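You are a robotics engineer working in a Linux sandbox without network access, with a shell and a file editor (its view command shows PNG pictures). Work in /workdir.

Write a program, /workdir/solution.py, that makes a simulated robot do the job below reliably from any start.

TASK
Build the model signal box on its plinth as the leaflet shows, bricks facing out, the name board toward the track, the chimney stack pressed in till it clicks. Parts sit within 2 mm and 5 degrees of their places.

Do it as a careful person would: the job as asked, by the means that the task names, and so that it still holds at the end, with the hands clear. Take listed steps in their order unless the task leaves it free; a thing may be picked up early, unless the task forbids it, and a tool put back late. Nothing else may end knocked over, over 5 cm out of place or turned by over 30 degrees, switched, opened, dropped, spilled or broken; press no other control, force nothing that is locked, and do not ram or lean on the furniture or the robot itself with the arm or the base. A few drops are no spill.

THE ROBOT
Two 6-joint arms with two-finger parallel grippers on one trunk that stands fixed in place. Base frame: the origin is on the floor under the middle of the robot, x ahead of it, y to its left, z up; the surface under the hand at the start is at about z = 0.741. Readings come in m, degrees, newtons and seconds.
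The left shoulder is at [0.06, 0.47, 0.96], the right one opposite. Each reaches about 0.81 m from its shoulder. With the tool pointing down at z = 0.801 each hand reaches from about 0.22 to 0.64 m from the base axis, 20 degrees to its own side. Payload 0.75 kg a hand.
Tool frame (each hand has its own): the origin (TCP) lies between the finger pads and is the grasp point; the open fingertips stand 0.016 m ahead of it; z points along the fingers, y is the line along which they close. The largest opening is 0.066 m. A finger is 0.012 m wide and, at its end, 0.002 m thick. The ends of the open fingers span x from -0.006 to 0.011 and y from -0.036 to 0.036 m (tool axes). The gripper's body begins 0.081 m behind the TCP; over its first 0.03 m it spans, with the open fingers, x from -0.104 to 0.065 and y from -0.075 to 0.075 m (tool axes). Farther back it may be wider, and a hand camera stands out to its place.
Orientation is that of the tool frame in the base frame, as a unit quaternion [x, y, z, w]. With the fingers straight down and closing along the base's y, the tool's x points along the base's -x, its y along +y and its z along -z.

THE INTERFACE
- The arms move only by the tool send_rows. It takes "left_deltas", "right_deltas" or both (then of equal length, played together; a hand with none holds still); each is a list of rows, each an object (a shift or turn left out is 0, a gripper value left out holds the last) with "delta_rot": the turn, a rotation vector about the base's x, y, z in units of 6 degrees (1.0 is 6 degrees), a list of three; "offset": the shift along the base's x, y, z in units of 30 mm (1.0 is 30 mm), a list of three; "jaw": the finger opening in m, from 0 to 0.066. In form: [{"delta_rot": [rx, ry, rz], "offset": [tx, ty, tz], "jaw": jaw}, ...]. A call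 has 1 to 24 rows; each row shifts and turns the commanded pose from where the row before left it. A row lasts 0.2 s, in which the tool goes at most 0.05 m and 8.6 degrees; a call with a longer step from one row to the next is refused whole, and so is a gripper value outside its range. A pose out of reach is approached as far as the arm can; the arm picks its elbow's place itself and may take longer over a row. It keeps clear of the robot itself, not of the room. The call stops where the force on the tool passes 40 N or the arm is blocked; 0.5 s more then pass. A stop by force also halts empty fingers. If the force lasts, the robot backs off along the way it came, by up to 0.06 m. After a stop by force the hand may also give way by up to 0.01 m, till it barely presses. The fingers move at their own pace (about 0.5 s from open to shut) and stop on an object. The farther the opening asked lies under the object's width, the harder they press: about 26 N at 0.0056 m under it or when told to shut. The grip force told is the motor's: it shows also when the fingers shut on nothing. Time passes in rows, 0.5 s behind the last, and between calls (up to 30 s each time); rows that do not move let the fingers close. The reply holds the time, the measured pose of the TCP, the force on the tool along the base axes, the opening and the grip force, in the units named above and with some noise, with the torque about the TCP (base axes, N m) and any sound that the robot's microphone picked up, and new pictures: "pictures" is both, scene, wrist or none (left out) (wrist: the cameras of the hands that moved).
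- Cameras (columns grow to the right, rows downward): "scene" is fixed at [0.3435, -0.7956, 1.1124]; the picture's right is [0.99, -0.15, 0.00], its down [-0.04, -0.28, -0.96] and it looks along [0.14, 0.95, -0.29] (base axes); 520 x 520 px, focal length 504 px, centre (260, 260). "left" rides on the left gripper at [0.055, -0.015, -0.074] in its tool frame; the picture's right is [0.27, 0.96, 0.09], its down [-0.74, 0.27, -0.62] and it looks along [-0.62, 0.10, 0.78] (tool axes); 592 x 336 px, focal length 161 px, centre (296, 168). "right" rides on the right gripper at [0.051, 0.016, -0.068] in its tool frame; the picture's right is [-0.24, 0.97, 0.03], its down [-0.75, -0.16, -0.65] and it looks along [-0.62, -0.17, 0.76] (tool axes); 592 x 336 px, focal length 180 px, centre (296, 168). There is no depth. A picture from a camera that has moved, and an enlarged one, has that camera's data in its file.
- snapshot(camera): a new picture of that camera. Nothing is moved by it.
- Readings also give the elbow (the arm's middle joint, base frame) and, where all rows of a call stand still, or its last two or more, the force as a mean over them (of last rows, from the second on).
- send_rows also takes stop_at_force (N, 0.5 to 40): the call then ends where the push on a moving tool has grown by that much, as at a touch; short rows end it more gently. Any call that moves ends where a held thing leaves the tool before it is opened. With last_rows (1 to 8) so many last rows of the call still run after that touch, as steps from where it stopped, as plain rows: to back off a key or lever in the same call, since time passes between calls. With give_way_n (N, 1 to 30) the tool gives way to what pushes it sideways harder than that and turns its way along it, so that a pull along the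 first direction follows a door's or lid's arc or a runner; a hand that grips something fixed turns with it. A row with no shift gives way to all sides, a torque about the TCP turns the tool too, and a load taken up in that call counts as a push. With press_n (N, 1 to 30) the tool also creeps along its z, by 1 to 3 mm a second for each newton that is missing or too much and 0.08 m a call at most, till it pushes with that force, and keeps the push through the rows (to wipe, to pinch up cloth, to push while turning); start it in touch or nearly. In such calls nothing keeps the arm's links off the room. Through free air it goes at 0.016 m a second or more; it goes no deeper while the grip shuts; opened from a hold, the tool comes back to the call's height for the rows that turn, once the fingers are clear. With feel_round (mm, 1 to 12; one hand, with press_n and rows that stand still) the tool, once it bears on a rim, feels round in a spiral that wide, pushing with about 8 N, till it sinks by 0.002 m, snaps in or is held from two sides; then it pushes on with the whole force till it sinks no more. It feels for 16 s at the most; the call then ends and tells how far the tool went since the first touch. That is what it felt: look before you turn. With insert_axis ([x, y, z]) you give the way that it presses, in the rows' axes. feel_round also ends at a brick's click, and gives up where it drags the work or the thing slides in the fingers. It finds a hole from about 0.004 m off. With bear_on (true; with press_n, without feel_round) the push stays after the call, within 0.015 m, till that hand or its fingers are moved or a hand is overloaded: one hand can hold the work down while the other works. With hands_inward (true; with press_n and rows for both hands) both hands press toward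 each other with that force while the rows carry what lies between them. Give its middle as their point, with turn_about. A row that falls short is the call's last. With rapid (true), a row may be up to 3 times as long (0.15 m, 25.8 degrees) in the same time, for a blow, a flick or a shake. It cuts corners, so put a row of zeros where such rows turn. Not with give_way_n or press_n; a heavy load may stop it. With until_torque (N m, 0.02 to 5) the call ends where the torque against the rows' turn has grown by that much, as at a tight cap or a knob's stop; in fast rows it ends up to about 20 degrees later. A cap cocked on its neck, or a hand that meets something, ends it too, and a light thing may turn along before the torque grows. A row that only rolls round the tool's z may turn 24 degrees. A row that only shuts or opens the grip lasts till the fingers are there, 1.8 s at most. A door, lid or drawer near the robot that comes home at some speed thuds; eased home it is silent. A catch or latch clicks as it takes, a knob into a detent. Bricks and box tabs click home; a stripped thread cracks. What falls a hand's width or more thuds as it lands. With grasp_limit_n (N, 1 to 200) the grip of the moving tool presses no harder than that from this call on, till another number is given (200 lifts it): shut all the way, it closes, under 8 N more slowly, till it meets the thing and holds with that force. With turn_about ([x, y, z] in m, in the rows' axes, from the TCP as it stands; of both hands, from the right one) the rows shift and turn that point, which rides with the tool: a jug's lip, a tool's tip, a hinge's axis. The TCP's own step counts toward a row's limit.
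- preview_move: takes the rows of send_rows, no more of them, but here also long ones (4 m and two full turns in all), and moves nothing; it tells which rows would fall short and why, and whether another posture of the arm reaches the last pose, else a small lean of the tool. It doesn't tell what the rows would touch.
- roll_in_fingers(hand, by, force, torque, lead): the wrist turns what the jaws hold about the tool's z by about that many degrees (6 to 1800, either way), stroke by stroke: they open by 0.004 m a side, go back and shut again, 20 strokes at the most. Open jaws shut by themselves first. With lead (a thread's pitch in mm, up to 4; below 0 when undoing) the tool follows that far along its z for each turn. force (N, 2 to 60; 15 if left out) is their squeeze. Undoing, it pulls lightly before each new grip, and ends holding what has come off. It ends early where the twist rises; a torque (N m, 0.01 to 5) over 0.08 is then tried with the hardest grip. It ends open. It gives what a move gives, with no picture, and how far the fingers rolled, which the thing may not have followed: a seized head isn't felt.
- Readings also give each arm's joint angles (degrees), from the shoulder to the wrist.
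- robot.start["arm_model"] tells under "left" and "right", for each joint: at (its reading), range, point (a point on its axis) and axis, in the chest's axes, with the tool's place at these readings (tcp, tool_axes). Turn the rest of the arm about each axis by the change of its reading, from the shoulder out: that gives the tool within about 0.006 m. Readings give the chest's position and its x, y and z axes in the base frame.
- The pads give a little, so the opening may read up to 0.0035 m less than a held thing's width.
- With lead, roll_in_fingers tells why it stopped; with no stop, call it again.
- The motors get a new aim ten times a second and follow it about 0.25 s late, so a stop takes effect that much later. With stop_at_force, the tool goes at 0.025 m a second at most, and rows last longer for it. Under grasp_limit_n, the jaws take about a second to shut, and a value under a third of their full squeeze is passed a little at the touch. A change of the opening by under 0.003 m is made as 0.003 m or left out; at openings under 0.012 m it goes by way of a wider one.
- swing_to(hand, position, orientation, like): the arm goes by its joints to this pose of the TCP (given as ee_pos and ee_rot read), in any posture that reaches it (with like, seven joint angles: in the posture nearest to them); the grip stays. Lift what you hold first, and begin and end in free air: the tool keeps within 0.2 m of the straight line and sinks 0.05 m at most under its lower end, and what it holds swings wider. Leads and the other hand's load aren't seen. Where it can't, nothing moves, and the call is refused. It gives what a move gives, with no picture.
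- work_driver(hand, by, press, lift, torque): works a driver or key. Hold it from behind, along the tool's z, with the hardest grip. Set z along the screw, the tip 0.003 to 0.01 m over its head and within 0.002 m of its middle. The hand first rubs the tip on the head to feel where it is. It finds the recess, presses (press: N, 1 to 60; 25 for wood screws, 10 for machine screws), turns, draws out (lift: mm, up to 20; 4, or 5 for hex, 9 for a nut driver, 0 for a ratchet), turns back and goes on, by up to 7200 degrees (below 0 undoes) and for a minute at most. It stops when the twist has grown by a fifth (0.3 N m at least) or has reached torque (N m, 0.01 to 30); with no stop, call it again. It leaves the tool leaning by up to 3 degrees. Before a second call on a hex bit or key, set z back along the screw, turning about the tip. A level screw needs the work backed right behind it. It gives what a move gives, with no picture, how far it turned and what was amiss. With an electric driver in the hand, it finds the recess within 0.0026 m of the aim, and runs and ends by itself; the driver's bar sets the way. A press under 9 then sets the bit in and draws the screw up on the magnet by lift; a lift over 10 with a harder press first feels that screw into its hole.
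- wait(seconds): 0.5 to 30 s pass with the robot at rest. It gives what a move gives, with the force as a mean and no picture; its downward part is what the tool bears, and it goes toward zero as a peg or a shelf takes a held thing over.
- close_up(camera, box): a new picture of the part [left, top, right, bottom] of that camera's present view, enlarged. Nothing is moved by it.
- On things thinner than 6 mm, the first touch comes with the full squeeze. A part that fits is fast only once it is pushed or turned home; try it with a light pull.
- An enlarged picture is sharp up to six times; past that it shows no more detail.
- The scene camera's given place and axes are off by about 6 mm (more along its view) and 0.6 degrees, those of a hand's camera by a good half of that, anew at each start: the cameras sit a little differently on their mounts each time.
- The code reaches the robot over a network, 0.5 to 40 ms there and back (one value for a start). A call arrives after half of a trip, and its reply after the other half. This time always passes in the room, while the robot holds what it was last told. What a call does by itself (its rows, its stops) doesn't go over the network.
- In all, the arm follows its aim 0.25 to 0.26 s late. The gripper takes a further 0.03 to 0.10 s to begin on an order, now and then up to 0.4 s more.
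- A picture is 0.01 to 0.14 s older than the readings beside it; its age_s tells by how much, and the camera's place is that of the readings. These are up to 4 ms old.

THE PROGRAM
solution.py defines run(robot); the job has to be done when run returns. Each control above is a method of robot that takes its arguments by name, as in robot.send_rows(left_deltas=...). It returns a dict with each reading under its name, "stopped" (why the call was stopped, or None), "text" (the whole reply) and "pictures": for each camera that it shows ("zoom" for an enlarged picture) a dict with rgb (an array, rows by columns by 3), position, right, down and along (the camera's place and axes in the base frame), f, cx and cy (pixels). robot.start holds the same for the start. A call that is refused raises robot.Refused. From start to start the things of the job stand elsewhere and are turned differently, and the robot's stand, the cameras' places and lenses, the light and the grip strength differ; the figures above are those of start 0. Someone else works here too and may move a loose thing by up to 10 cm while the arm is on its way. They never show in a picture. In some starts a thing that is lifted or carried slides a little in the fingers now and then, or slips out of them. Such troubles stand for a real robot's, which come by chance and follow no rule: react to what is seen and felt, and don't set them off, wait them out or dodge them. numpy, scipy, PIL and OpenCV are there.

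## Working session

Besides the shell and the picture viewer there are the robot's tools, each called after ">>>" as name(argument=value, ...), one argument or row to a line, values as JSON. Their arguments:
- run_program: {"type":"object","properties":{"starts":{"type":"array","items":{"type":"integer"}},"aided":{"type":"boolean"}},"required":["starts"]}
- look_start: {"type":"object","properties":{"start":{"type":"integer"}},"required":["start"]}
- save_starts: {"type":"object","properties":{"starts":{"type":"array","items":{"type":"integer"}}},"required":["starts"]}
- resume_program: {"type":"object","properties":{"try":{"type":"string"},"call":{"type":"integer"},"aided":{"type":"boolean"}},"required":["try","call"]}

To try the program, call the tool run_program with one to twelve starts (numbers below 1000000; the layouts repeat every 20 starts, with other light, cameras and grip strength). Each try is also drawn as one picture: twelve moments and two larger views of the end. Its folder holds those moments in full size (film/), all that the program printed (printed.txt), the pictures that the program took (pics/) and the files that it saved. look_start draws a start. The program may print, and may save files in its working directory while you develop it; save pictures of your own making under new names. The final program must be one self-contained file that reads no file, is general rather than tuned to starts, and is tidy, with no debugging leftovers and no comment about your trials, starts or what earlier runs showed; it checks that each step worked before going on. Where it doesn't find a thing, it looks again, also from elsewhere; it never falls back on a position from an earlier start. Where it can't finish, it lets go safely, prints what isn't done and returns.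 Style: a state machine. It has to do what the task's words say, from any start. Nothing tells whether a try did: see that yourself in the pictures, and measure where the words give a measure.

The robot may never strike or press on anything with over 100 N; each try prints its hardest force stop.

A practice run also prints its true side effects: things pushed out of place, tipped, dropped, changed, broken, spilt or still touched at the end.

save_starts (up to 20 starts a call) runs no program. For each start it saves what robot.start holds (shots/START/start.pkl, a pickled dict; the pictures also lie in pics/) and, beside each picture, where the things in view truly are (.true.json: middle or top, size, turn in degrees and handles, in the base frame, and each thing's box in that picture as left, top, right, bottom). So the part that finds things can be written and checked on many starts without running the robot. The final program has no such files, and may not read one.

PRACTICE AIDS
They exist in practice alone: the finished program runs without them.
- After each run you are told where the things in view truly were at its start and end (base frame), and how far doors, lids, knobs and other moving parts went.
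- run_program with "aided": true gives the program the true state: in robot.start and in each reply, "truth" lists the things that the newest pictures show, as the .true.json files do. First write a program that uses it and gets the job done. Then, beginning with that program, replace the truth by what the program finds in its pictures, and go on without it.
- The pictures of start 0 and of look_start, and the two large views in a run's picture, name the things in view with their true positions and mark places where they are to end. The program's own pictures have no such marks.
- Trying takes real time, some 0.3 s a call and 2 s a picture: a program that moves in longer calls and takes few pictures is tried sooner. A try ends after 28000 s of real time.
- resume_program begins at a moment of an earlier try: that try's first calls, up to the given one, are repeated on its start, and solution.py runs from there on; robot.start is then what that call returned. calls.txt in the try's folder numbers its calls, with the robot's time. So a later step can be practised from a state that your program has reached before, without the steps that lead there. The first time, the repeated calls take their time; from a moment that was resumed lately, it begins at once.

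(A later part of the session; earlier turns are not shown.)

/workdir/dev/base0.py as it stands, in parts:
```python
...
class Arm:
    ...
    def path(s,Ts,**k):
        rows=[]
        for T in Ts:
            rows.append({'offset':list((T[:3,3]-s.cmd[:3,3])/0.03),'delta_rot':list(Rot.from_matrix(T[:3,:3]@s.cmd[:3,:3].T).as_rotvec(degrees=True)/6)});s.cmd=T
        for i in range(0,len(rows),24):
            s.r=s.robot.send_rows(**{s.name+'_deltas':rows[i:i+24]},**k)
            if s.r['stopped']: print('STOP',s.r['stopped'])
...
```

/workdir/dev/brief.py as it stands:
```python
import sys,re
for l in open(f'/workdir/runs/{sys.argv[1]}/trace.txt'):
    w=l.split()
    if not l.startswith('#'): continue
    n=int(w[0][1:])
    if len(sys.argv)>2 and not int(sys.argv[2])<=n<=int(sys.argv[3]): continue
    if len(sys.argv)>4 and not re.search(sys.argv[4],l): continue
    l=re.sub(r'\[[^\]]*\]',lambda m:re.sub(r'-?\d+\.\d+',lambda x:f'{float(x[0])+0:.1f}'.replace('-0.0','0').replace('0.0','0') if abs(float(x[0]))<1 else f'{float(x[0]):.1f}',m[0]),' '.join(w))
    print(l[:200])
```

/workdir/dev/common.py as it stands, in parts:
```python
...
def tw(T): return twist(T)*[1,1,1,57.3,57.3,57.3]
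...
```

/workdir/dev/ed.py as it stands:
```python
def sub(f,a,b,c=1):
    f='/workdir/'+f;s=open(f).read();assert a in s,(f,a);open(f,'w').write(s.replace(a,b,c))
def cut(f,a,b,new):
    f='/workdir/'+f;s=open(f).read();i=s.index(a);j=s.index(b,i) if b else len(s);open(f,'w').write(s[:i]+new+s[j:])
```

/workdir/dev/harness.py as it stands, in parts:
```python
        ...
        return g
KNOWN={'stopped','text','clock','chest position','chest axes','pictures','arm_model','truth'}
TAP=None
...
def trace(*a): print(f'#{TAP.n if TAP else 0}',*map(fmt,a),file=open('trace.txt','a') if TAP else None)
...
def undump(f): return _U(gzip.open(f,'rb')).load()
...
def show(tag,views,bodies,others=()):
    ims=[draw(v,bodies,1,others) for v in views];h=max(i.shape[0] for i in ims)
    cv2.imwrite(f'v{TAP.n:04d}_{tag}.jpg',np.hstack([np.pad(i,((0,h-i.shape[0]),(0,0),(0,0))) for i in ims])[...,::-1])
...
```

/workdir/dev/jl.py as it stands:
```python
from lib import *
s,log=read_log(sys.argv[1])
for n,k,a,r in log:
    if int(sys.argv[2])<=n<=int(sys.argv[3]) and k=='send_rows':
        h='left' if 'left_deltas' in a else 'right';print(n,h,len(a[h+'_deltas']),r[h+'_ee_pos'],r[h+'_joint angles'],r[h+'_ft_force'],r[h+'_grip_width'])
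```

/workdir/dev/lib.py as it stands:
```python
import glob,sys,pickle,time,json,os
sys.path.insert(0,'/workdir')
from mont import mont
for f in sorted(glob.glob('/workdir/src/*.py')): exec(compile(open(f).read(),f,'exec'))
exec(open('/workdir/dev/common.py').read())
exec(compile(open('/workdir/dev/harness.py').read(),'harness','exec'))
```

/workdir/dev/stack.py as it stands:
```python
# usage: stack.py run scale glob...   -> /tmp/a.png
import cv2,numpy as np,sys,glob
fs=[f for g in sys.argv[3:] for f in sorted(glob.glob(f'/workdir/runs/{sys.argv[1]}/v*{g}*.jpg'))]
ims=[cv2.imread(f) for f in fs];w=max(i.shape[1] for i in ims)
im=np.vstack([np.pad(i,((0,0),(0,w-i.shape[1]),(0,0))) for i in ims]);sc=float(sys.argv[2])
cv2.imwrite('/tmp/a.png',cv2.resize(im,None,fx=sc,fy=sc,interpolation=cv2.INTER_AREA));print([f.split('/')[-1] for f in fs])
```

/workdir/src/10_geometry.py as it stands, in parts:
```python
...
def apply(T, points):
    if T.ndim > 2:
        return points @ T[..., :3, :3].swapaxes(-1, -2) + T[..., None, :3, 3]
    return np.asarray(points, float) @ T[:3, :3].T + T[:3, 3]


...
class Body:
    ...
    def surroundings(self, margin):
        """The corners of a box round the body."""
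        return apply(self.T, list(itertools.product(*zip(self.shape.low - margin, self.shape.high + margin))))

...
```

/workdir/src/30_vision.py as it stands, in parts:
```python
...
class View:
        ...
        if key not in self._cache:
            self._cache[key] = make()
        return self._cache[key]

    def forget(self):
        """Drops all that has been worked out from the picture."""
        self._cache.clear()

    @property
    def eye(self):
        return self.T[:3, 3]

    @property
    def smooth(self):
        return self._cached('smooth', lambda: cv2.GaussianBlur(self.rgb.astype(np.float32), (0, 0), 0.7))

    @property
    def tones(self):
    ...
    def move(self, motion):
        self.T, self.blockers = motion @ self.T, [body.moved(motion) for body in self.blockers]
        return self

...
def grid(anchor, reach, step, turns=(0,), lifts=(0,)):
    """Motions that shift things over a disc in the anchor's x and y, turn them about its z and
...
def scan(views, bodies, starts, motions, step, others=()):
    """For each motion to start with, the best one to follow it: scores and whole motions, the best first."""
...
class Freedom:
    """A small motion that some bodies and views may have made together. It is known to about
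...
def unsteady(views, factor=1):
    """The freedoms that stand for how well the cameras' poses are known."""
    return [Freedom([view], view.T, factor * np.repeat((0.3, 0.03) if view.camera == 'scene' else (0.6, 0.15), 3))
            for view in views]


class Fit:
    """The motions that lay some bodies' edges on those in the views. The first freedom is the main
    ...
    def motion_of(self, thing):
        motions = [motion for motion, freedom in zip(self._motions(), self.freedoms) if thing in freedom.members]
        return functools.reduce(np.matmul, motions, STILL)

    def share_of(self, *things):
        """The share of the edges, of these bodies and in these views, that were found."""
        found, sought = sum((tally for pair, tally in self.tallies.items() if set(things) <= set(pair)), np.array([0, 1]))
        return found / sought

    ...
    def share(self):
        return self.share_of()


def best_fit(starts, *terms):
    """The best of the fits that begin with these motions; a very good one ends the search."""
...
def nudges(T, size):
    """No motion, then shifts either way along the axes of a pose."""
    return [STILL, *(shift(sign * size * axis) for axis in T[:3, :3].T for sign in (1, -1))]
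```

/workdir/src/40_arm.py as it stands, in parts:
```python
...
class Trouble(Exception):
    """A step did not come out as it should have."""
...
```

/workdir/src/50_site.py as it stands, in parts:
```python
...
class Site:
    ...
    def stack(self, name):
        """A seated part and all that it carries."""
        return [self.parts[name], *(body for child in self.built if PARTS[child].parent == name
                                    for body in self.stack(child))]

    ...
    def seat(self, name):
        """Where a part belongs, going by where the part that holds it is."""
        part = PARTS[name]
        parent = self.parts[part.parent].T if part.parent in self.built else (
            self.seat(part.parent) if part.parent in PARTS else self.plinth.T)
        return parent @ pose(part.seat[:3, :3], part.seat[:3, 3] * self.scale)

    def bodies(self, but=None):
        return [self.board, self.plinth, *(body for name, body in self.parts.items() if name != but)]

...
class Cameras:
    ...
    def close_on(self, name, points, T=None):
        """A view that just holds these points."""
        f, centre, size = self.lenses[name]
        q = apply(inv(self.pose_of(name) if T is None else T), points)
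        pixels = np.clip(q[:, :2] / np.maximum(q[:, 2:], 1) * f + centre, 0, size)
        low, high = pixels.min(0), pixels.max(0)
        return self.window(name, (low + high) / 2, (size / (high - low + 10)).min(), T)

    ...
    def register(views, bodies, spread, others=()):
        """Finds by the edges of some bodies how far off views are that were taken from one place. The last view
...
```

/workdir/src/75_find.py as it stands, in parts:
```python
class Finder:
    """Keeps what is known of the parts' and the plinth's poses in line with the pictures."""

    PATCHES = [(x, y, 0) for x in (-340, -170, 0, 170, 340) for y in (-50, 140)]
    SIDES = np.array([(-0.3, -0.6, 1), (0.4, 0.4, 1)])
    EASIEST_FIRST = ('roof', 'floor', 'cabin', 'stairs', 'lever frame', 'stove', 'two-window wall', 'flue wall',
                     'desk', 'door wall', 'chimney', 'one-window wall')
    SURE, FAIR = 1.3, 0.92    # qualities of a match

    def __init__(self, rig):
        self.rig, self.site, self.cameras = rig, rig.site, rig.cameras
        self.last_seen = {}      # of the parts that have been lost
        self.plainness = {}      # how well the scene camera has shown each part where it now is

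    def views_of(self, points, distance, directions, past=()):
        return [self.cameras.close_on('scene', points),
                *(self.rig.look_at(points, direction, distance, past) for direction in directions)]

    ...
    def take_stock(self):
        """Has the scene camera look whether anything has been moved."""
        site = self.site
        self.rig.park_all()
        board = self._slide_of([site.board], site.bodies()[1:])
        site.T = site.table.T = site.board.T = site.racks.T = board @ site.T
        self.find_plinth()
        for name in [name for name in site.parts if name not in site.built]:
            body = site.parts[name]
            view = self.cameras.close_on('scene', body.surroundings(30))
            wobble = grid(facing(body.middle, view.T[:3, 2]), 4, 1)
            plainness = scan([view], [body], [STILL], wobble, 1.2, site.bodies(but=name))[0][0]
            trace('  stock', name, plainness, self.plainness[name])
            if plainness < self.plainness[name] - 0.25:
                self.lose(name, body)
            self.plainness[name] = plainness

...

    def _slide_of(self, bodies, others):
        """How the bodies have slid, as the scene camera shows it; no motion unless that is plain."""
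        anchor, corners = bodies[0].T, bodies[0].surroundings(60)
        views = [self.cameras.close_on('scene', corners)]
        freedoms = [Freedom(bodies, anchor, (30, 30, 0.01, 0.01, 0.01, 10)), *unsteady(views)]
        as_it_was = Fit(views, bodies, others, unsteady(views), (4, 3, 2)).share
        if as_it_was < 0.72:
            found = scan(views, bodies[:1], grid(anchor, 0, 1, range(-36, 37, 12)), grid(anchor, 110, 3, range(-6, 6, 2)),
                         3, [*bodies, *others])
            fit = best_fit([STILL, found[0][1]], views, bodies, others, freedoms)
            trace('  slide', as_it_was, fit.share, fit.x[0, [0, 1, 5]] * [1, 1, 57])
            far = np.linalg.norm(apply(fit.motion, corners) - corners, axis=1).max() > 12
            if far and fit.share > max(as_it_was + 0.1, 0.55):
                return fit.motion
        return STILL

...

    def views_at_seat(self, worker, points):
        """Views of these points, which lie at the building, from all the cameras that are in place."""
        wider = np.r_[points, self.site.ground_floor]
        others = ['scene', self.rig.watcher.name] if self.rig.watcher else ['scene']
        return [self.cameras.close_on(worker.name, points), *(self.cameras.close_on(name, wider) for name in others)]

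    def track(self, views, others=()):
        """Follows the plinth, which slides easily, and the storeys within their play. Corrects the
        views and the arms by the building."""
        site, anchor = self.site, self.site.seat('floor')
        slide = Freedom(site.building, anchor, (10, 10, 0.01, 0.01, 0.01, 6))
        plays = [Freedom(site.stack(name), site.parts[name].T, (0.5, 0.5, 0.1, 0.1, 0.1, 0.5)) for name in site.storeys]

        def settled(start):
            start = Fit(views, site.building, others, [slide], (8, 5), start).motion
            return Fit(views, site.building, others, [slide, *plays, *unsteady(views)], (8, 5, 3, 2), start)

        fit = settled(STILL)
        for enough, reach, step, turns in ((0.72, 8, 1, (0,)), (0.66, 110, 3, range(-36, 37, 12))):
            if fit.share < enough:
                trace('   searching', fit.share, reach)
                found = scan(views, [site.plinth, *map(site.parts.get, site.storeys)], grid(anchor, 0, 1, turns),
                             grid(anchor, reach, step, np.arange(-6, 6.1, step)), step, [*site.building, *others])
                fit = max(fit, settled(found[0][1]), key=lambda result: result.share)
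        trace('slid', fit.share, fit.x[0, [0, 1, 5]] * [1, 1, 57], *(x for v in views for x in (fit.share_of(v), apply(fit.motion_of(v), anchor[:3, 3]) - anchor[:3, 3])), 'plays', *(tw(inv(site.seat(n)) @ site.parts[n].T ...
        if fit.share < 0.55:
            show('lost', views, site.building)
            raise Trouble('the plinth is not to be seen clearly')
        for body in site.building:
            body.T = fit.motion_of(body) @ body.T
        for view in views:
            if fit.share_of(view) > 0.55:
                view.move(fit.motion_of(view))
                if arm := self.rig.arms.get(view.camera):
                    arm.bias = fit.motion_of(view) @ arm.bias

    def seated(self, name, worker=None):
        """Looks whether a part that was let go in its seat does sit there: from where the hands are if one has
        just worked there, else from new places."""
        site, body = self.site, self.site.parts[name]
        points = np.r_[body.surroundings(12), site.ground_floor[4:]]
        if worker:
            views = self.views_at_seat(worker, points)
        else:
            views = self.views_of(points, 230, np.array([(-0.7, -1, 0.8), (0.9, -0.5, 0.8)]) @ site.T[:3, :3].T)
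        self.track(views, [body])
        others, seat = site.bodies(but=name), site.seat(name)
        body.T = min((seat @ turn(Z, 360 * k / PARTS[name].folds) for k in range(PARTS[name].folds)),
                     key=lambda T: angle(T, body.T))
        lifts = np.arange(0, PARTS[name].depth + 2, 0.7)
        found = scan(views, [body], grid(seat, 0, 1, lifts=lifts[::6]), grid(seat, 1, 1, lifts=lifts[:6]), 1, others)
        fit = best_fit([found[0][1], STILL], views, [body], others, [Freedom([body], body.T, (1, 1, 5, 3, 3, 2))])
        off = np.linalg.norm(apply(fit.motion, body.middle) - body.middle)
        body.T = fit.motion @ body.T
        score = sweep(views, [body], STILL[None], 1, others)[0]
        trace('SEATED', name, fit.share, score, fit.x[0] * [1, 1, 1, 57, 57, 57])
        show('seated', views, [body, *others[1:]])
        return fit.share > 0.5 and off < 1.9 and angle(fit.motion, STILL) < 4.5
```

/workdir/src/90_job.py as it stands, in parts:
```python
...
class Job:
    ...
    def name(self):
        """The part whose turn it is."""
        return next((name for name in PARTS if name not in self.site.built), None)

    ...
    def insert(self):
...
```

```bash
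cd /workdir && cat > /tmp/e.py <<'EOF'
import sys;sys.path.insert(0,'/workdir/dev')
from ed import *
f='src/75_find.py'
sub(f,'''        board = self._slide_of([site.board], site.bodies()[1:])
        site.T = site.table.T = site.board.T = site.racks.T = board @ site.T
''','')
cut(f,"    def _slide_of(","    def views_at_seat",'''    def _follow_slide(self, view, others):
        """Follows the building, which slides easily, in a view of the scene camera."""
        building, anchor = self.site.building, self.site.plinth.T
        terms = [view], building, others, [Freedom(building, anchor, self.SLIDING)], (12, 8, 5, 3, 2)
        fit = best_fit(nudges(anchor, 4)[:5], *terms)
        if fit.share < 0.7:
            found = scan([view], building[:1], grid(anchor, 0, 1, range(-36, 37, 12)), grid(anchor, 110, 3, range(-6, 6, 2)),
                         3, [*building, *others])
            far = best_fit(nudges(anchor, 4)[:5] @ found[0][1], *terms)
            fit = far if far.share > fit.share + 0.08 else fit
        trace('  slide', fit.share, fit.x[0, [0, 1, 5]] * [1, 1, 57])
        if fit.share > 0.55:
            for body in building:
                body.T = fit.motion @ body.T

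    def find_plinth(self):
        site = self.site
        self._follow_slide(self.cameras.close_on('scene', site.plinth.surroundings(60)),
                           [body for body in site.bodies() if body not in site.building])

''')
cut(f,"    def track(","    def seated(",'''    def _correct(self, view, motion):
        view.move(motion)
        if arm := self.rig.arms.get(view.camera):
            arm.bias = motion @ arm.bias

    def track(self, views, others):
        """Follows the plinth, and the storeys within their play. Corrects the views and the arms by the building."""
        site, anchor = self.site, self.site.seat('floor')
        for view in sorted(views, key=lambda view: view.camera != 'scene'):
            if view.camera == 'scene':
                self._follow_slide(view, others)
            elif (share := Fit([view], site.building, others, unsteady([view]), (8, 5, 3, 2)).share) < 0.85:
                anew = self.cameras.register([view], site.building, (4, 0.7), others)
                if anew.share > max(share + 0.04, 0.6):
                    trace('   anew', view.camera, share, anew.share, apply(anew.motion, anchor[:3, 3]) - anchor[:3, 3])
                    self._correct(view, inv(anew.motion))
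        plays = [Freedom(site.stack(name), site.parts[name].T, (0.5, 0.5, 0.1, 0.1, 0.1, 0.5)) for name in site.storeys]
        fit = Fit(views, site.building, others, [Freedom(site.building, anchor, self.SLIDING), *plays, *unsteady(views)],
                  (8, 5, 3, 2))
        trace('slid', fit.share, fit.x[0, [0, 1, 5]] * [1, 1, 57], *(x for v in views for x in (fit.share_of(v), apply(fit.motion_of(v), anchor[:3, 3]) - anchor[:3, 3])), 'plays', *(tw(inv(site.seat(n)) @ site.parts[n].T)[:3] for n in site.storeys))
        if fit.share < 0.55:
            show('lost', views, site.building)
            raise Trouble('the plinth is not to be seen clearly')
        for body in site.building:
            body.T = fit.motion_of(body) @ body.T
        for view in views:
            if fit.share_of(view) > 0.55:
                self._correct(view, fit.motion_of(view))

''')
sub(f,"    SURE, FAIR = 1.3, 0.92    # qualities of a match\n","    SURE, FAIR = 1.3, 0.92    # qualities of a match\n    SLIDING = (20, 20, 0.01, 0.01, 0.01, 8)\n")
sub(f,"if anew.share > max(share + 0.04, 0.6):","if anew.share > max(share + 0.04, 0.6) and anew.tally()[0] > 50:")
f='src/30_vision.py'
cut(f,"    def share_of(","    @property\n    def share(",'''    def tally(self, *things):
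        """How many pieces of edge, of these bodies and in these views, were found and how many sought."""
        return sum((tally for pair, tally in self.tallies.items() if set(things) <= set(pair)), np.zeros(2))

    def share_of(self, *things):
        found, sought = self.tally(*things)
        return found / (sought + 1)

''')
EOF
python /tmp/e.py; cd dev; cat > t36.py <<'EOF'
from lib import *
import lib,re
for f in sorted(glob.glob('cases/t_*'))[int(sys.argv[1])::2]:
    if 'start27' in f or 'start37' in f: continue
    job,V,others=undump(f);out=[]
    lib.trace=lambda *a:out.append(' '.join(map(fmt,a[:3]+a[3:9:2] if a[0]=='slid' else a)).strip());t0=time.time()
    job.finder.track(V,others);print(f[12:-4],job.name[:4],*out,f'{time.time()-t0:.1f}s')
EOF
export OMP_NUM_THREADS=1; (python t36.py 0 > /tmp/o1 2>&1 & python t36.py 1 > /tmp/o2 2>&1; wait); cat /tmp/o1 /tmp/o2 | sort
```

```text
start22_0220 flue slide 0.86 [-0.06 -0.03 -0.02] slid 0.88 [0.08 -0.16 -0.00] 0.95 0.86 0.86 0.2s
start22_0308 two- slide 0.88 [-0.01 0.10 -0.02] slid 0.87 [0.03 -0.14 -0.00] 0.95 0.88 0.81 0.7s
start22_0388 one- slide 0.85 [0.01 0.05 -0.01] slid 0.84 [0.01 -0.22 -0.01] 0.84 0.86 0.83 1.4s
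start22_0473 door slide 0.85 [-0.11 -0.08 0.01] slid 0.82 [0.03 0.04 0.01] 0.81 0.86 0.78 1.4s
start22_0585 floo slide 0.85 [0.02 0.19 0.01] slid 0.85 [-0.09 -0.20 0.01] 0.87 0.85 0.85 1.6s
start22_0659 stai slide 0.86 [0.24 0.09 -0.02] slid 0.85 [-0.11 -0.15 0.01] 0.84 0.86 0.85 2.2s
start22_0726 desk slide 0.84 [0.17 0.06 -0.01] slid 0.84 [-0.03 -0.09 0.01] 0.87 0.84 0.82 1.8s
start22_0826 stov slide 0.87 [0.17 0.15 -0.01] slid 0.86 [-0.25 -0.26 0.02] 0.91 0.86 0.82 1.5s
start22_0888 leve slide 0.86 [0.35 0.20 -0.01] slid 0.83 [-0.22 -0.05 0.01] 0.94 0.86 0.75 2.1s
start22_0952 cabi slide 0.86 [0.29 0.12 -0.01] slid 0.84 [-0.12 -0.14 0.01] 0.79 0.86 0.84 3.7s
start22_1018 roof slide 0.82 [0.25 0.01 -0.04] slid 0.81 [-0.39 -0.22 0.03] 0.54 0.82 0.80 5.0s
start22_1081 chim slide 0.83 [0.34 0.20 -0.02] slid 0.79 [0.02 0.03 -0.02] 0.94 0.82 0.72 3.9s
start24_0370 flue slide 0.90 [-0.08 0.00 -0.00] slid 0.93 [0.10 -0.36 -0.01] 0.97 0.90 0.92 0.2s
start24_0449 two- slide 0.89 [0.21 -0.12 -0.01] slid 0.89 [-0.04 -0.11 0.01] 0.92 0.88 0.86 0.2s
start24_0534 one- slide 0.89 [0.52 -0.12 -0.01] slid 0.88 [0.06 -0.47 -0.02] 0.81 0.89 0.89 0.7s
start24_0701 door slide 0.83 [-3.62 -1.50 -0.79] slid 0.83 [-0.49 -0.58 -0.02] 0.86 0.82 0.84 1.4s
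start24_0823 floo slide 0.85 [0.51 0.26 0.01] anew left 0.36 0.84 [-0.86 -6.23 4.87] slid 0.85 [-0.33 -0.22 0.00] 0.92 0.84 0.83 1.7s
start24_0889 stai slide 0.88 [1.45 0.34 -0.02] anew left 0.51 0.82 [0.79 -1.96 2.97] slid 0.86 [-0.56 -0.26 0.01] 0.89 0.89 0.82 1.5s
start24_0963 desk slide 0.88 [1.25 1.62 0.03] anew left 0.43 0.79 [-0.89 -4.94 5.58] slid 0.86 [-0.59 -0.32 0.01] 0.92 0.87 0.80 1.6s
start24_1039 stov slide 0.87 [1.76 -0.11 -0.03] anew left 0.41 0.85 [-0.87 -5.91 5.14] slid 0.87 [-0.79 -0.07 0.03] 0.97 0.87 0.84 1.7s
start24_1104 leve slide 0.89 [1.02 -0.12 -0.03] anew left 0.51 0.84 [1.45 -1.34 3.59] slid 0.87 [-0.53 -0.05 0.02] 0.89 0.88 0.84 2.1s
start24_1167 cabi slide 0.77 [0.88 -0.16 -0.01] anew left 0.41 0.86 [-0.46 -5.47 3.15] slid 0.87 [0.04 -0.12 0.01] 0.84 0.86 0.89 3.3s
start24_1258 roof slide 0.81 [1.52 0.61 -0.01] anew left 0.46 0.84 [-0.01 -4.77 4.49] slid 0.83 [-0.55 -0.12 0.02] 0.00 0.82 0.84 3.7s
start24_1387 chim slide 0.83 [0.56 0.37 0.00] slid 0.83 [0.16 -0.14 0.01] 0.92 0.84 0.79 3.8s
start25_0219 flue slide 0.85 [-0.09 0.03 -0.01] slid 0.89 [0.04 -0.03 0.00] 0.89 0.85 0.95 0.4s
start25_0317 two- slide 0.81 [0.06 0.10 -0.01] slid 0.85 [0.00 0.13 -0.00] 0.86 0.81 0.89 0.5s
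start25_0402 one- slide 0.84 [-0.14 0.19 -0.01] slid 0.82 [0.05 0.25 -0.00] 0.67 0.84 0.85 1.0s
start25_0506 door slide 0.83 [-0.10 0.57 -0.02] slid 0.83 [0.08 0.08 -0.00] 0.69 0.84 0.92 1.3s
start25_0647 floo slide 0.82 [-0.05 0.20 -0.00] slid 0.84 [0.02 -0.15 0.01] 0.90 0.82 0.87 0.8s
start25_0713 stai slide 0.82 [-0.12 0.22 0.00] slid 0.82 [0.04 0.21 -0.01] 0.89 0.82 0.79 1.9s
start25_0829 desk slide 0.82 [-0.64 0.24 0.00] slid 0.83 [0.20 0.12 0.00] 0.92 0.83 0.78 2.1s
start25_0901 stov slide 0.84 [-0.24 0.23 -0.00] slid 0.84 [0.24 0.01 0.01] 0.98 0.84 0.79 2.3s
start25_0966 leve slide 0.83 [-0.33 0.25 0.00] slid 0.83 [0.20 -0.07 0.01] 0.97 0.83 0.77 2.7s
start25_1027 cabi slide 0.85 [-0.29 0.25 0.00] slid 0.81 [0.10 0.16 -0.01] 0.77 0.85 0.76 3.7s
start25_1125 roof slide 0.81 [0.21 -0.05 -0.01] slid 0.78 [0.44 -0.52 0.02] 0.00 0.81 0.73 4.8s
start25_1185 chim slide 0.80 [-0.00 0.19 -0.00] slid 0.82 [0.42 -0.29 -0.03] 0.84 0.80 0.86 5.2s
```

```bash
cd /workdir && python dev/brief.py 023_start37 380 800 | grep -v "sight\|lower\|stock\| go \|slid " | cut -c1-150; ls runs/023_start37 | grep -v held | tr '\n' ' '
```

```text
#381 measure 0.66 [0.6 0.5 0.9] 0.20 [0.1 0.1 0 0.2 0.2 0.9]
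#381 SEEN [44.7 -9.3 3.4 1.3] togo [0.6 -0.6] depths [4.8 4.3 -0.4 -1.0] Fz 6.40
#382 STATE RECOVER flue wall t 794 cpu 128 MB 437
#388 measure 0.82 [0.6 0.9] 0.18 [-1.4 1.4 -3.1 -2.7 -0.3 0.1]
#388 STATE CARRY flue wall t 800 cpu 128 MB 437
#388 carry Stopover 3.78
#388 STATE SET_DOWN flue wall t 810 cpu 138 MB 437
#395 measure 0.70 [0.6 0.7] 0.47 [2.8 2.1 2.4 1.7 -0.1 1.0]
#402 STATE INSPECT flue wall t 851 cpu 139 MB 437
#410 inspect flue wall flue wall 1.05 [-4.4 -48.7 5.9 -3.6 127.5 124.4]
#410 ===== flue wall left 12.27 lean 4.80 cant -1.42 [26.1 -2.0 23.2]
#410 STATE PICK flue wall t 890 cpu 163 MB 443
#416 refine flue wall 0.75 0.45 [1.0 -0.1 -0.6 -0.1 -1.5 -0.3]
#419 refine flue wall 0.74 0.26 [-0.4 0.1 -0.3 -0.1 0 0]
#424 closed 45.20 46.35
#428 measure 0.79 [0.8 0.7] 0.21 [0 2.3 0.9 0.6 -0.4 1.4]
#428 grip vs plan [0.9 0.3 -2.4 0.8 1.7 0.3] askew 0.79
#428 STATE CARRY flue wall t 927 cpu 164 MB 443
#428 carry Meeting 9.93
#428 STATE HAND_OVER flue wall t 927 cpu 164 MB 443
#432 measure 0.82 [0.9 0.7] 0.29 [-1.4 -3.3 -0.4 -0.6 0.3 -2.4]
#436 meeting 0.71 [-1.4 0 1.0 0 0 0]
#438 reach [-0.9 1.5 -22.6 -0.2 -0.3 -0.3]
#439 reach [-0.9 -0.2 -11.1 0.1 -0.1 0.2]
#440 reach [0.2 -0.1 0.5 0 0.3 0]
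#441 closed 2.20 3.30
#448 measure 0.68 [0.9 0.4] 0.33 [0.1 -0.4 0.4 0.6 -0.4 0.6]
#448 STATE CARRY flue wall t 964 cpu 166 MB 443
#448 carry Way 0.76
#448 STATE INSERT flue wall t 964 cpu 166 MB 443
#450 watcher [-55.7 -16.1 122.7 19.8 34.4 -73.2] [-173.0 -183.9 326.3]
#451 -- attempt 0 (1, 1) 0.00 4
#456 searching 0.66 8
#456 measure 0.67 [0.3 0.8 0.8] 0.17 [0.5 -3.8 -1.5 -0.9 -0.1 2.4]
#456 SEEN [55.7 -8.2 4.2 0.4] togo [6.9 2.3] depths [-5.6 -6.1 -11.9 -12.4] Fz 4.40
#468 measure 0.70 [0.4 0.8 0.8] 0.22 [0.2 -0.3 0 0.2 -0.2 0.2]
#468 SEEN [43.7 -9.0 2.2 -0.1] togo [0.6 0.9] depths [4.8 4.3 1.5 1.0] Fz 3.70
#473 measure 0.71 [0.4 0.9 0.8] 0.29 [-0.2 0.4 0.2 -0.2 0 0]
#473 SEEN [40.6 0.1 -0.1 -0.1] togo [-0.2 0.1] depths [5.9 5.9 6.1 6.1] Fz 1.00
#483 measure 0.80 [0.8 0.5 0.8] 0.00 [0.4 -1.2 0.8 0.7 0.3 0.7]
#483 SEEN [-0.5 -1.0 0.6 -0.3] togo [1.0 0.9] depths [47.6 47.5 46.7 46.7] Fz 4.20
#487 STATE CHECK flue wall t 1053 cpu 171 MB 443
#490 SEATED flue wall 0.63 0.30 [0 0 -2.6 -0.1 0.8 -0.4]
#502 SEATED flue wall 0.61 0.22 [-0.4 -0.1 -2.0 1.1 -0.6 0.6]
#502 TROUBLE the flue wall does not sit right
#502 STATE RECOVER flue wall t 1078 cpu 174 MB 443
#506 STATE SURVEY flue wall t 1083 cpu 175 MB 443
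#526 seek floor floor 1.34 1.34 [-139.2 206.0 -12.4]
#526 seek door wall door wall 1.70 1.70 [-260.2 8.5 1.5]
#526 STATE INSPECT flue wall t 1108 cpu 181 MB 443
#537 inspect flue wall flue wall 0.65 [-0.9 27.5 9.2 5.9 -58.9 164.7]
#537 TROUBLE the flue wall is not where it was
#537 STATE RECOVER flue wall t 1137 cpu 188 MB 443
#541 STATE SURVEY flue wall t 1145 cpu 189 MB 443
#542 slide 0.71 0.75 [3.4 -0.7 0]
#563 seek flue wall flue wall 1.74 1.74 [-31.4 27.7 11.2]
#563 STATE INSPECT flue wall t 1175 cpu 195 MB 460
#572 inspect flue wall flue wall 0.60 [-11.7 11.9 1.5 6.2 -27.8 172.0]
#572 TROUBLE the flue wall is not where it was
#572 STATE RECOVER flue wall t 1199 cpu 202 MB 460
#576 STATE SURVEY flue wall t 1207 cpu 202 MB 460
#577 slide 0.71 0.74 [3.3 -0.6 0]
#607 seek flue wall flue wall 1.28 1.69 [-27.9 30.5 12.1]
#607 STATE INSPECT flue wall t 1258 cpu 211 MB 460
#618 inspect flue wall flue wall 0.70 [-2.0 17.2 2.4 0.1 -40.9 175.1]
#618 TROUBLE the flue wall is not where it was
#618 STATE RECOVER flue wall t 1285 cpu 218 MB 460
#622 STATE SURVEY flue wall t 1293 cpu 218 MB 460
#623 slide 0.71 0.74 [3.4 -0.6 0]
#644 seek flue wall flue wall 1.51 1.51 [-28.0 24.4 10.8]
#644 STATE INSPECT flue wall t 1325 cpu 224 MB 460
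#653 inspect flue wall flue wall 0.74 [3.4 -35.0 -2.9 -83.0 -3.2 -0.3]
#653 TROUBLE the flue wall is not where it was
#653 STATE RECOVER flue wall t 1348 cpu 231 MB 460
#657 STATE SURVEY flue wall t 1356 cpu 231 MB 460
#658 slide 0.71 0.74 [3.6 -0.6 0]
#679 seek flue wall flue wall 1.31 1.31 [-22.9 25.9 14.2]
#679 STATE INSPECT flue wall t 1388 cpu 238 MB 460
#688 inspect flue wall flue wall 1.44 [3.9 2.1 -1.6 3.8 -6.9 5.7]
#688 ===== flue wall left 1.79 lean 16.74 cant 7.09 [-1.6 0 30.1]
#688 STATE PICK flue wall t 1407 cpu 240 MB 460
#691 refine flue wall 0.54 0.32 [0.3 0 0.1 -0.1 0 0.8]
#694 refine flue wall 0.58 0.34 [0.2 -0.2 -0.1 0.3 1.0 -0.6]
#699 closed 3.20 3.30
#703 measure 0.65 [0.7 0.6] 0.07 [1.9 2.7 -1.1 0 -1.2 1.7]
#703 grip vs plan [2.4 -0.8 -4.2 0.3 1.8 0.7] askew 0.73
#703 STATE CARRY flue wall t 1428 cpu 242 MB 460
#703 carry Way 0.54
#703 STATE INSERT flue wall t 1428 cpu 242 MB 460
#704 REPLY stopped in row 9 (left hand): the force on the tool passed its limit at 40 N (the readings are from after the stop); the commanded pose is 
#704 TROUBLE the left arm stopped: stopped in row 9 (left hand): the force on the tool passed its limit at 40 N (the readings are from after the stop)
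#704 STATE RECOVER flue wall t 1432 cpu 242 MB 460
#705 REPLY None {'stops so far': '1, the hardest at 40 N'}
#706 REPLY None {'stops so far': '1, the hardest at 40 N'}
#707 REPLY None {'stops so far': '1, the hardest at 40 N'}
#708 slide 0.63 0.90 [-5.6 -5.3 -0.3]
#710 measure 0.86 [0.7 0.9] 0.08 [0.8 -1.2 -1.1 -1.4 1.2 0.3]
#710 STATE CARRY flue wall t 1440 cpu 244 MB 684
#710 carry Way 0.50
#710 STATE INSERT flue wall t 1441 cpu 244 MB 684
#711 REPLY None {'stops so far': '1, the hardest at 40 N'}
#711 watcher [69.9 11.6 81.0 -21.4 65.1 23.4] [80.7 -187.6 349.5]
#712 REPLY None {'stops so far': '1, the hardest at 40 N'}
#713 REPLY None {'stops so far': '1, the hardest at 40 N'}
#713 -- attempt 0 (-1, 1) 0.00 4
#714 REPLY None {'stops so far': '1, the hardest at 40 N'}
#715 REPLY None {'stops so far': '1, the hardest at 40 N'}
#718 searching 0.55 8
#718 measure 0.73 [0.6 0.8 0.8] 0.31 [1.8 -1.6 0.2 -0.2 -0.2 0.3]
#718 SEEN [61.0 -8.9 -1.5 -0.8] togo [-6.9 6.2] depths [-13.0 -13.5 -15.2 -15.8] Fz 1.30
#719 REPLY None {'stops so far': '1, the hardest at 40 N'}
#720 REPLY None {'stops so far': '1, the hardest at 40 N'}
#721 REPLY None {'stops so far': '1, the hardest at 40 N'}
#722 REPLY None {'stops so far': '1, the hardest at 40 N'}
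#723 REPLY None {'stops so far': '1, the hardest at 40 N'}
#724 REPLY None {'stops so far': '1, the hardest at 40 N'}
#725 REPLY None {'stops so far': '1, the hardest at 40 N'}
#726 REPLY None {'stops so far': '1, the hardest at 40 N'}
#727 REPLY None {'stops so far': '1, the hardest at 40 N'}
#728 REPLY None {'stops so far': '1, the hardest at 40 N'}
#731 measure 0.74 [0.6 0.8 0.7] 0.31 [0.4 0.5 1.1 1.2 0.1 -0.1]
#731 SEEN [45.9 -10.2 -2.0 0.4] togo [0.2 0.9] depths [2.5 2.0 -0.4 -1.0] Fz 1.00
#732 REPLY None {'stops so far': '1, the hardest at 40 N'}
#733 REPLY None {'stops so far': '1, the hardest at 40 N'}
#734 REPLY None {'stops so far': '1, the hardest at 40 N'}
#735 REPLY None {'stops so far': '1, the hardest at 40 N'}
#738 measure 0.70 [0.6 0.7 0.7] 0.28 [-0.5 -0.9 -0.9 -1.2 0 0]
#738 SEEN [46.8 -7.8 -2.0 -0.5] togo [0.2 1.3] depths [1.6 1.1 -1.5 -2.0] Fz 2.50
#739 REPLY None {'stops so far': '1, the hardest at 40 N'}
#742 measure 0.72 [0.6 0.7 0.7] 0.28 [-0.1 -0.1 0 -0.1 -0.1 0.2]
#742 SEEN [48.5 -8.6 -1.7 -0.3] togo [-1.2 0.2] depths [-0.4 -0.9 -2.9 -3.4] Fz -4.40
#743 REPLY None {'stops so far': '1, the hardest at 40 N'}
#743 -- attempt 1 (-1, 1) 0.00 4
#744 REPLY None {'stops so far': '1, the hardest at 40 N'}
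#745 REPLY None {'stops so far': '1, the hardest at 40 N'}
#748 measure 0.74 [0.6 0.7 0.9] 0.31 [-0.1 0.2 -0.1 0 -0.1 0]
#748 SEEN [60.7 -8.9 -1.8 -0.4] togo [1.0 1.4] depths [-12.4 -12.9 -15.1 -15.6] Fz 3.90
#749 REPLY None {'stops so far': '1, the hardest at 40 N'}
#750 REPLY None {'stops so far': '1, the hardest at 40 N'}
#751 REPLY None {'stops so far': '1, the hardest at 40 N'}
#752 REPLY None {'stops so far': '1, the hardest at 40 N'}
#753 REPLY None {'stops so far': '1, the hardest at 40 N'}
#754 REPLY None {'stops so far': '1, the hardest at 40 N'}
#755 REPLY None {'stops so far': '1, the hardest at 40 N'}
#758 measure 0.72 [0.6 0.7 0.8] 0.29 [-0.1 -0.4 0.1 0.1 0.2 -0.1]
#758 SEEN [42.7 -9.1 -2.2 0.1] togo [0.5 1.5] depths [5.8 5.3 2.5 2.0] Fz 4.00
#759 REPLY None {'stops so far': '1, the hardest at 40 N'}
#760 REPLY None {'stops so far': '1, the hardest at 40 N'}
#763 measure 0.70 [0.6 0.7 0.8] 0.29 [0.5 -0.8 1.2 1.0 -0.5 -0.5]
#763 SEEN [38.0 -1.3 -0.6 -0.2] togo [0.2 0.1] depths [9.1 9.0 8.2 8.2] Fz 1.10
#764 REPLY None {'stops so far': '1, the hardest at 40 N'}
#765 REPLY None {'stops so far': '1, the hardest at 40 N'}
#766 REPLY None {'stops so far': '1, the hardest at 40 N'}
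#767 REPLY None {'stops so far': '1, the hardest at 40 N'}
#768 REPLY None {'stops so far': '1, the hardest at 40 N'}
#769 REPLY None {'stops so far': '1, the hardest at 40 N'}
#772 measure 0.75 [0.7 0.7 0.8] 0.15 [-0.5 -1.1 0.5 -1.1 0.2 0.1]
#772 SEEN [-1.3 1.1 0.3 -0.1] togo [0.1 -0.4] depths [47.7 47.8 48.2 48.2] Fz 3.70
#773 REPLY None {'stops so far': '1, the hardest at 40 N'}
#774 REPLY None {'stops so far': '1, the hardest at 40 N'}
#775 REPLY None {'stops so far': '1, the hardest at 40 N'}
#776 REPLY None {'stops so far': '1, the hardest at 40 N'}
#776 STATE CHECK flue wall t 1562 cpu 251 MB 684
#779 SEATED flue wall 0.64 0.32 [-0.2 0.8 -4.0 1.8 0 0.2]
#781 REPLY None {'stops so far': '1, the hardest at 40 N'}
#782 REPLY None {'stops so far': '1, the hardest at 40 N'}
#783 REPLY None {'stops so far': '1, the hardest at 40 N'}
#784 REPLY None {'stops so far': '1, the hardest at 40 N'}
#786 REPLY None {'stops so far': '1, the hardest at 40 N'}
#787 REPLY None {'stops so far': '1, the hardest at 40 N'}
#788 REPLY None {'stops so far': '1, the hardest at 40 N'}
#789 REPLY None {'stops so far': '1, the hardest at 40 N'}
#790 searching 0.60 8
#790 SEATED flue wall 0.71 0.21 [-0.5 0.1 -1.9 1.2 -0.5 0.5]
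#790 TROUBLE the flue wall does not sit right
#790 STATE FINISH flue wall t 1585 cpu 254 MB 684
#791 REPLY None {'stops so far': '1, the hardest at 40 N'}
#792 REPLY None {'stops so far': '1, the hardest at 40 N'}
calls.txt film film.png k0176_INSPECT.pkl k0198_CARRY.pkl k0382_RECOVER.pkl k0388_CARRY.pkl k0402_INSPECT.pkl k0428_CARRY.pkl k0448_CARRY.pkl k0502_RECOVER.pkl k0526_INSPECT.pkl k0537_RECOVER.pkl k0563_INSPECT.pkl k0572_RECOVER.pkl k0607_INSPECT.pkl k0618_RECOVER.pkl k0644_INSPECT.pkl k0653_RECOVER.pkl k0679_INSPECT.pkl k0703_CARRY.pkl k0704_RECOVER.pkl k0710_CARRY.pkl log.pkl pics printed.txt solution.py trace.txt v0007_fingers.jpg v0051_fingers.jpg v0183_examine.jpg v0186_refine.jpg v0189_refine.jpg v0410_examine.jpg v0416_refine.jpg v0419_refine.jpg v0436_meeting.jpg v0490_seated.jpg v0502_seated.jpg v0537_examine.jpg v0572_examine.jpg v0607_examine.jpg v0618_examine.jpg v0653_examine.jpg v0688_examine.jpg v0691_refine.jpg v0694_refine.jpg v0779_seated.jpg v0790_seated.jpg 
```

```bash
cd /workdir && sed -i "s/KNOWN={'stopped',/KNOWN={'stops so far','stopped',/" dev/harness.py && python dev/stack.py 023_start37 0.8 395 410 448 502
```

```text
['v0395_held.jpg', 'v0410_examine.jpg', 'v0448_held.jpg', 'v0502_seated.jpg']
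```

View /tmp/a.png

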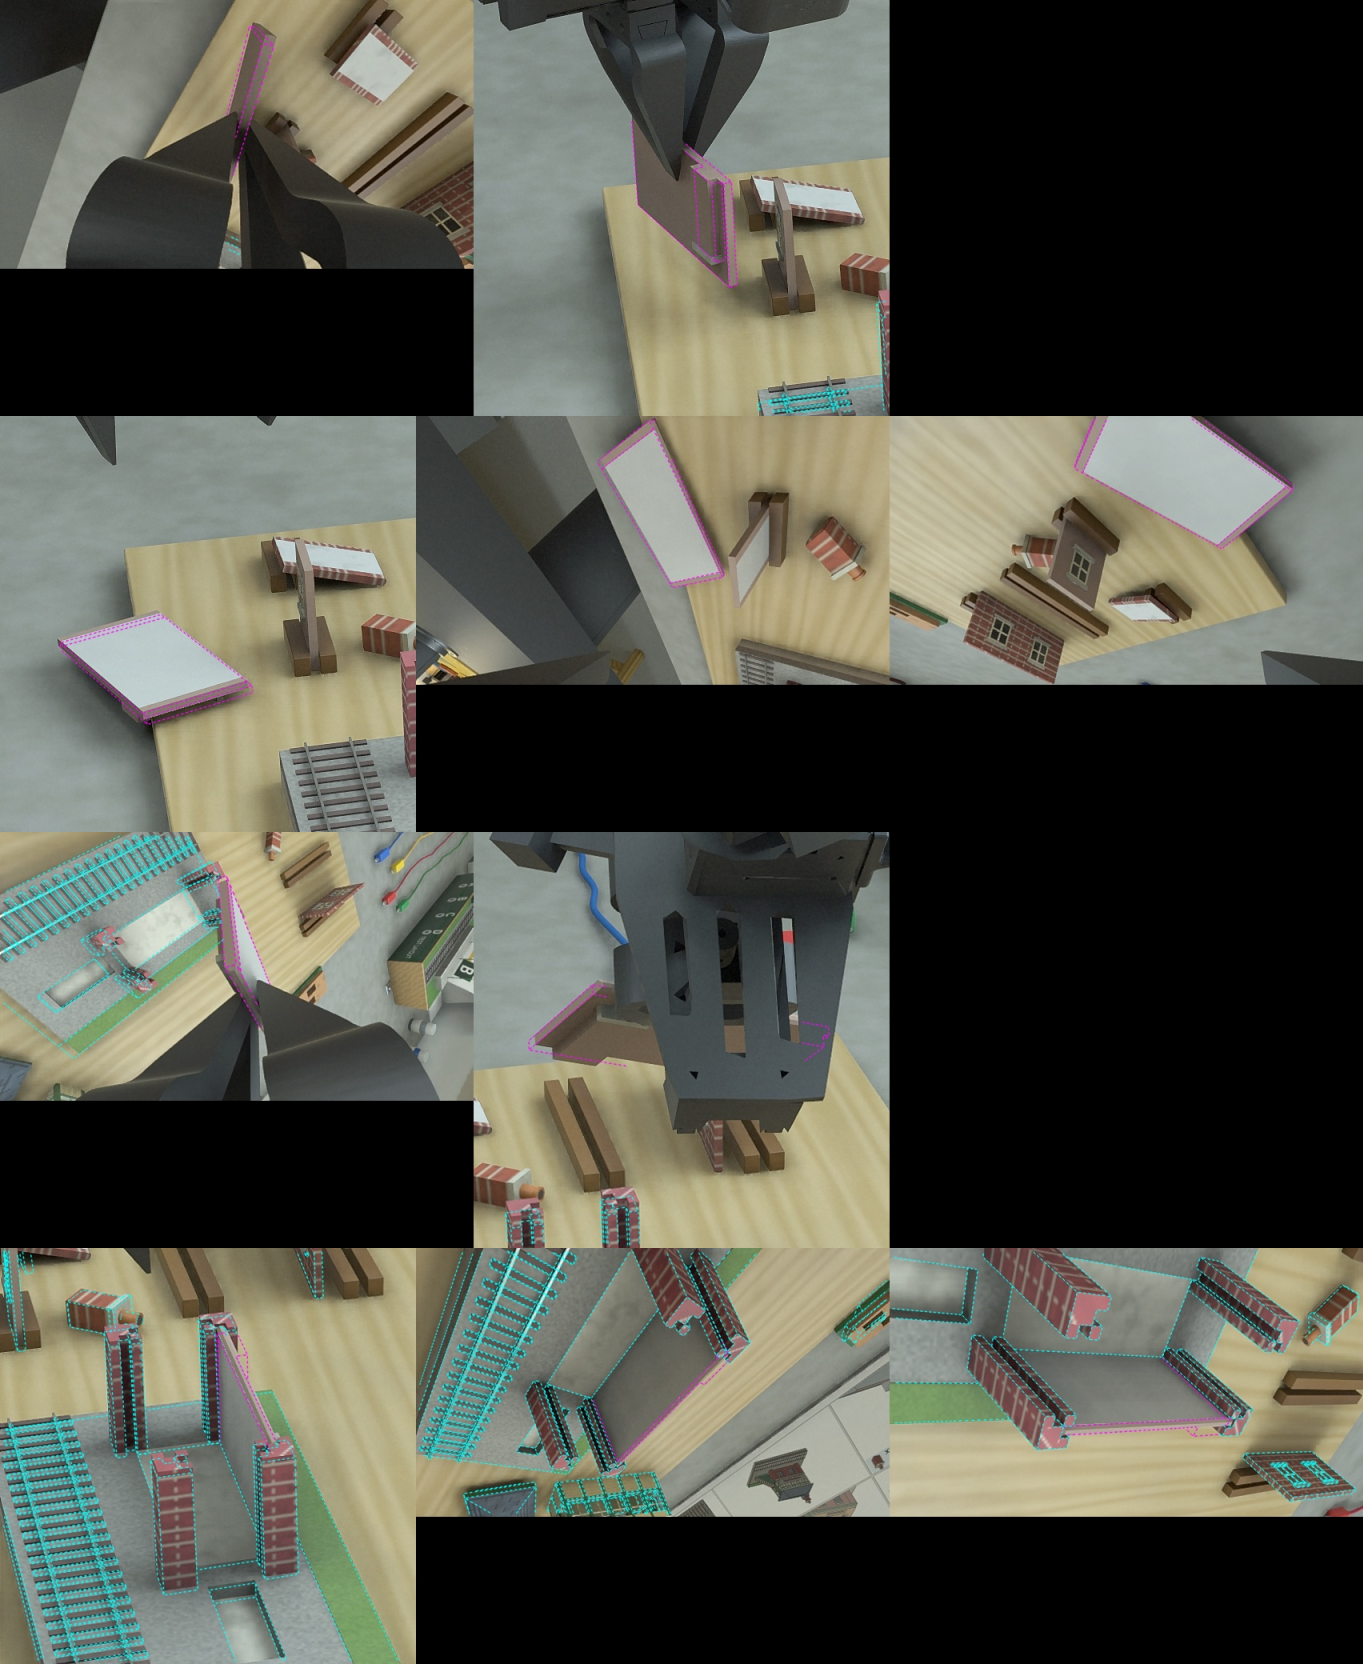

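```bash
cd /workdir && python - <<'EOF'
import cv2,glob,numpy as np
F=[f for f in sorted(glob.glob('runs/023_start37/v0*_held.jpg')) if 207<=int(f.split('/v')[1][:4])<=388]
ims=[]
for f in F:
    a=cv2.imread(f)[0:200,592:592+130].copy();cv2.putText(a,f.split('/v')[1][:4],(60,190),0,.6,(0,0,255),2);ims.append(a)
while len(ims)%12: ims.append(ims[0]*0)
cv2.imwrite('/tmp/a.png',np.vstack([np.hstack(ims[i:i+12]) for i in range(0,len(ims),12)]))
EOF
python dev/jl.py 023_start37 699 705
```

```text
699 left 1 [0.4391, 0.0377, 0.7953] [44.1, 53.9, 0.0, 55.4, 14.8, 67.6, 126.8] [-0.2, 0.5, 4.6] 0.0032
700 left 8 [0.4385, 0.0412, 0.8089] [43.9, 53.2, 0.0, 54.1, 14.3, 71.0, 127.7] [5.5, -3.6, -13.4] 0.0025
701 left 8 [0.4401, 0.0397, 0.8568] [44.0, 50.4, 0.0, 50.1, 13.6, 77.5, 130.2] [13.9, -11.8, -9.6] 0.0025
704 left 13 [0.4325, 0.0406, 0.8369] [48.2, 46.6, 0.0, 60.4, 2.9, 66.5, 135.1] [-6.9, 7.8, -2.3] 0.0022
705 left 8 [0.4363, 0.0358, 0.876] [48.1, 44.4, 0.0, 57.0, 2.9, 70.5, 135.6] [1.2, -2.5, -7.3] 0.0022
```

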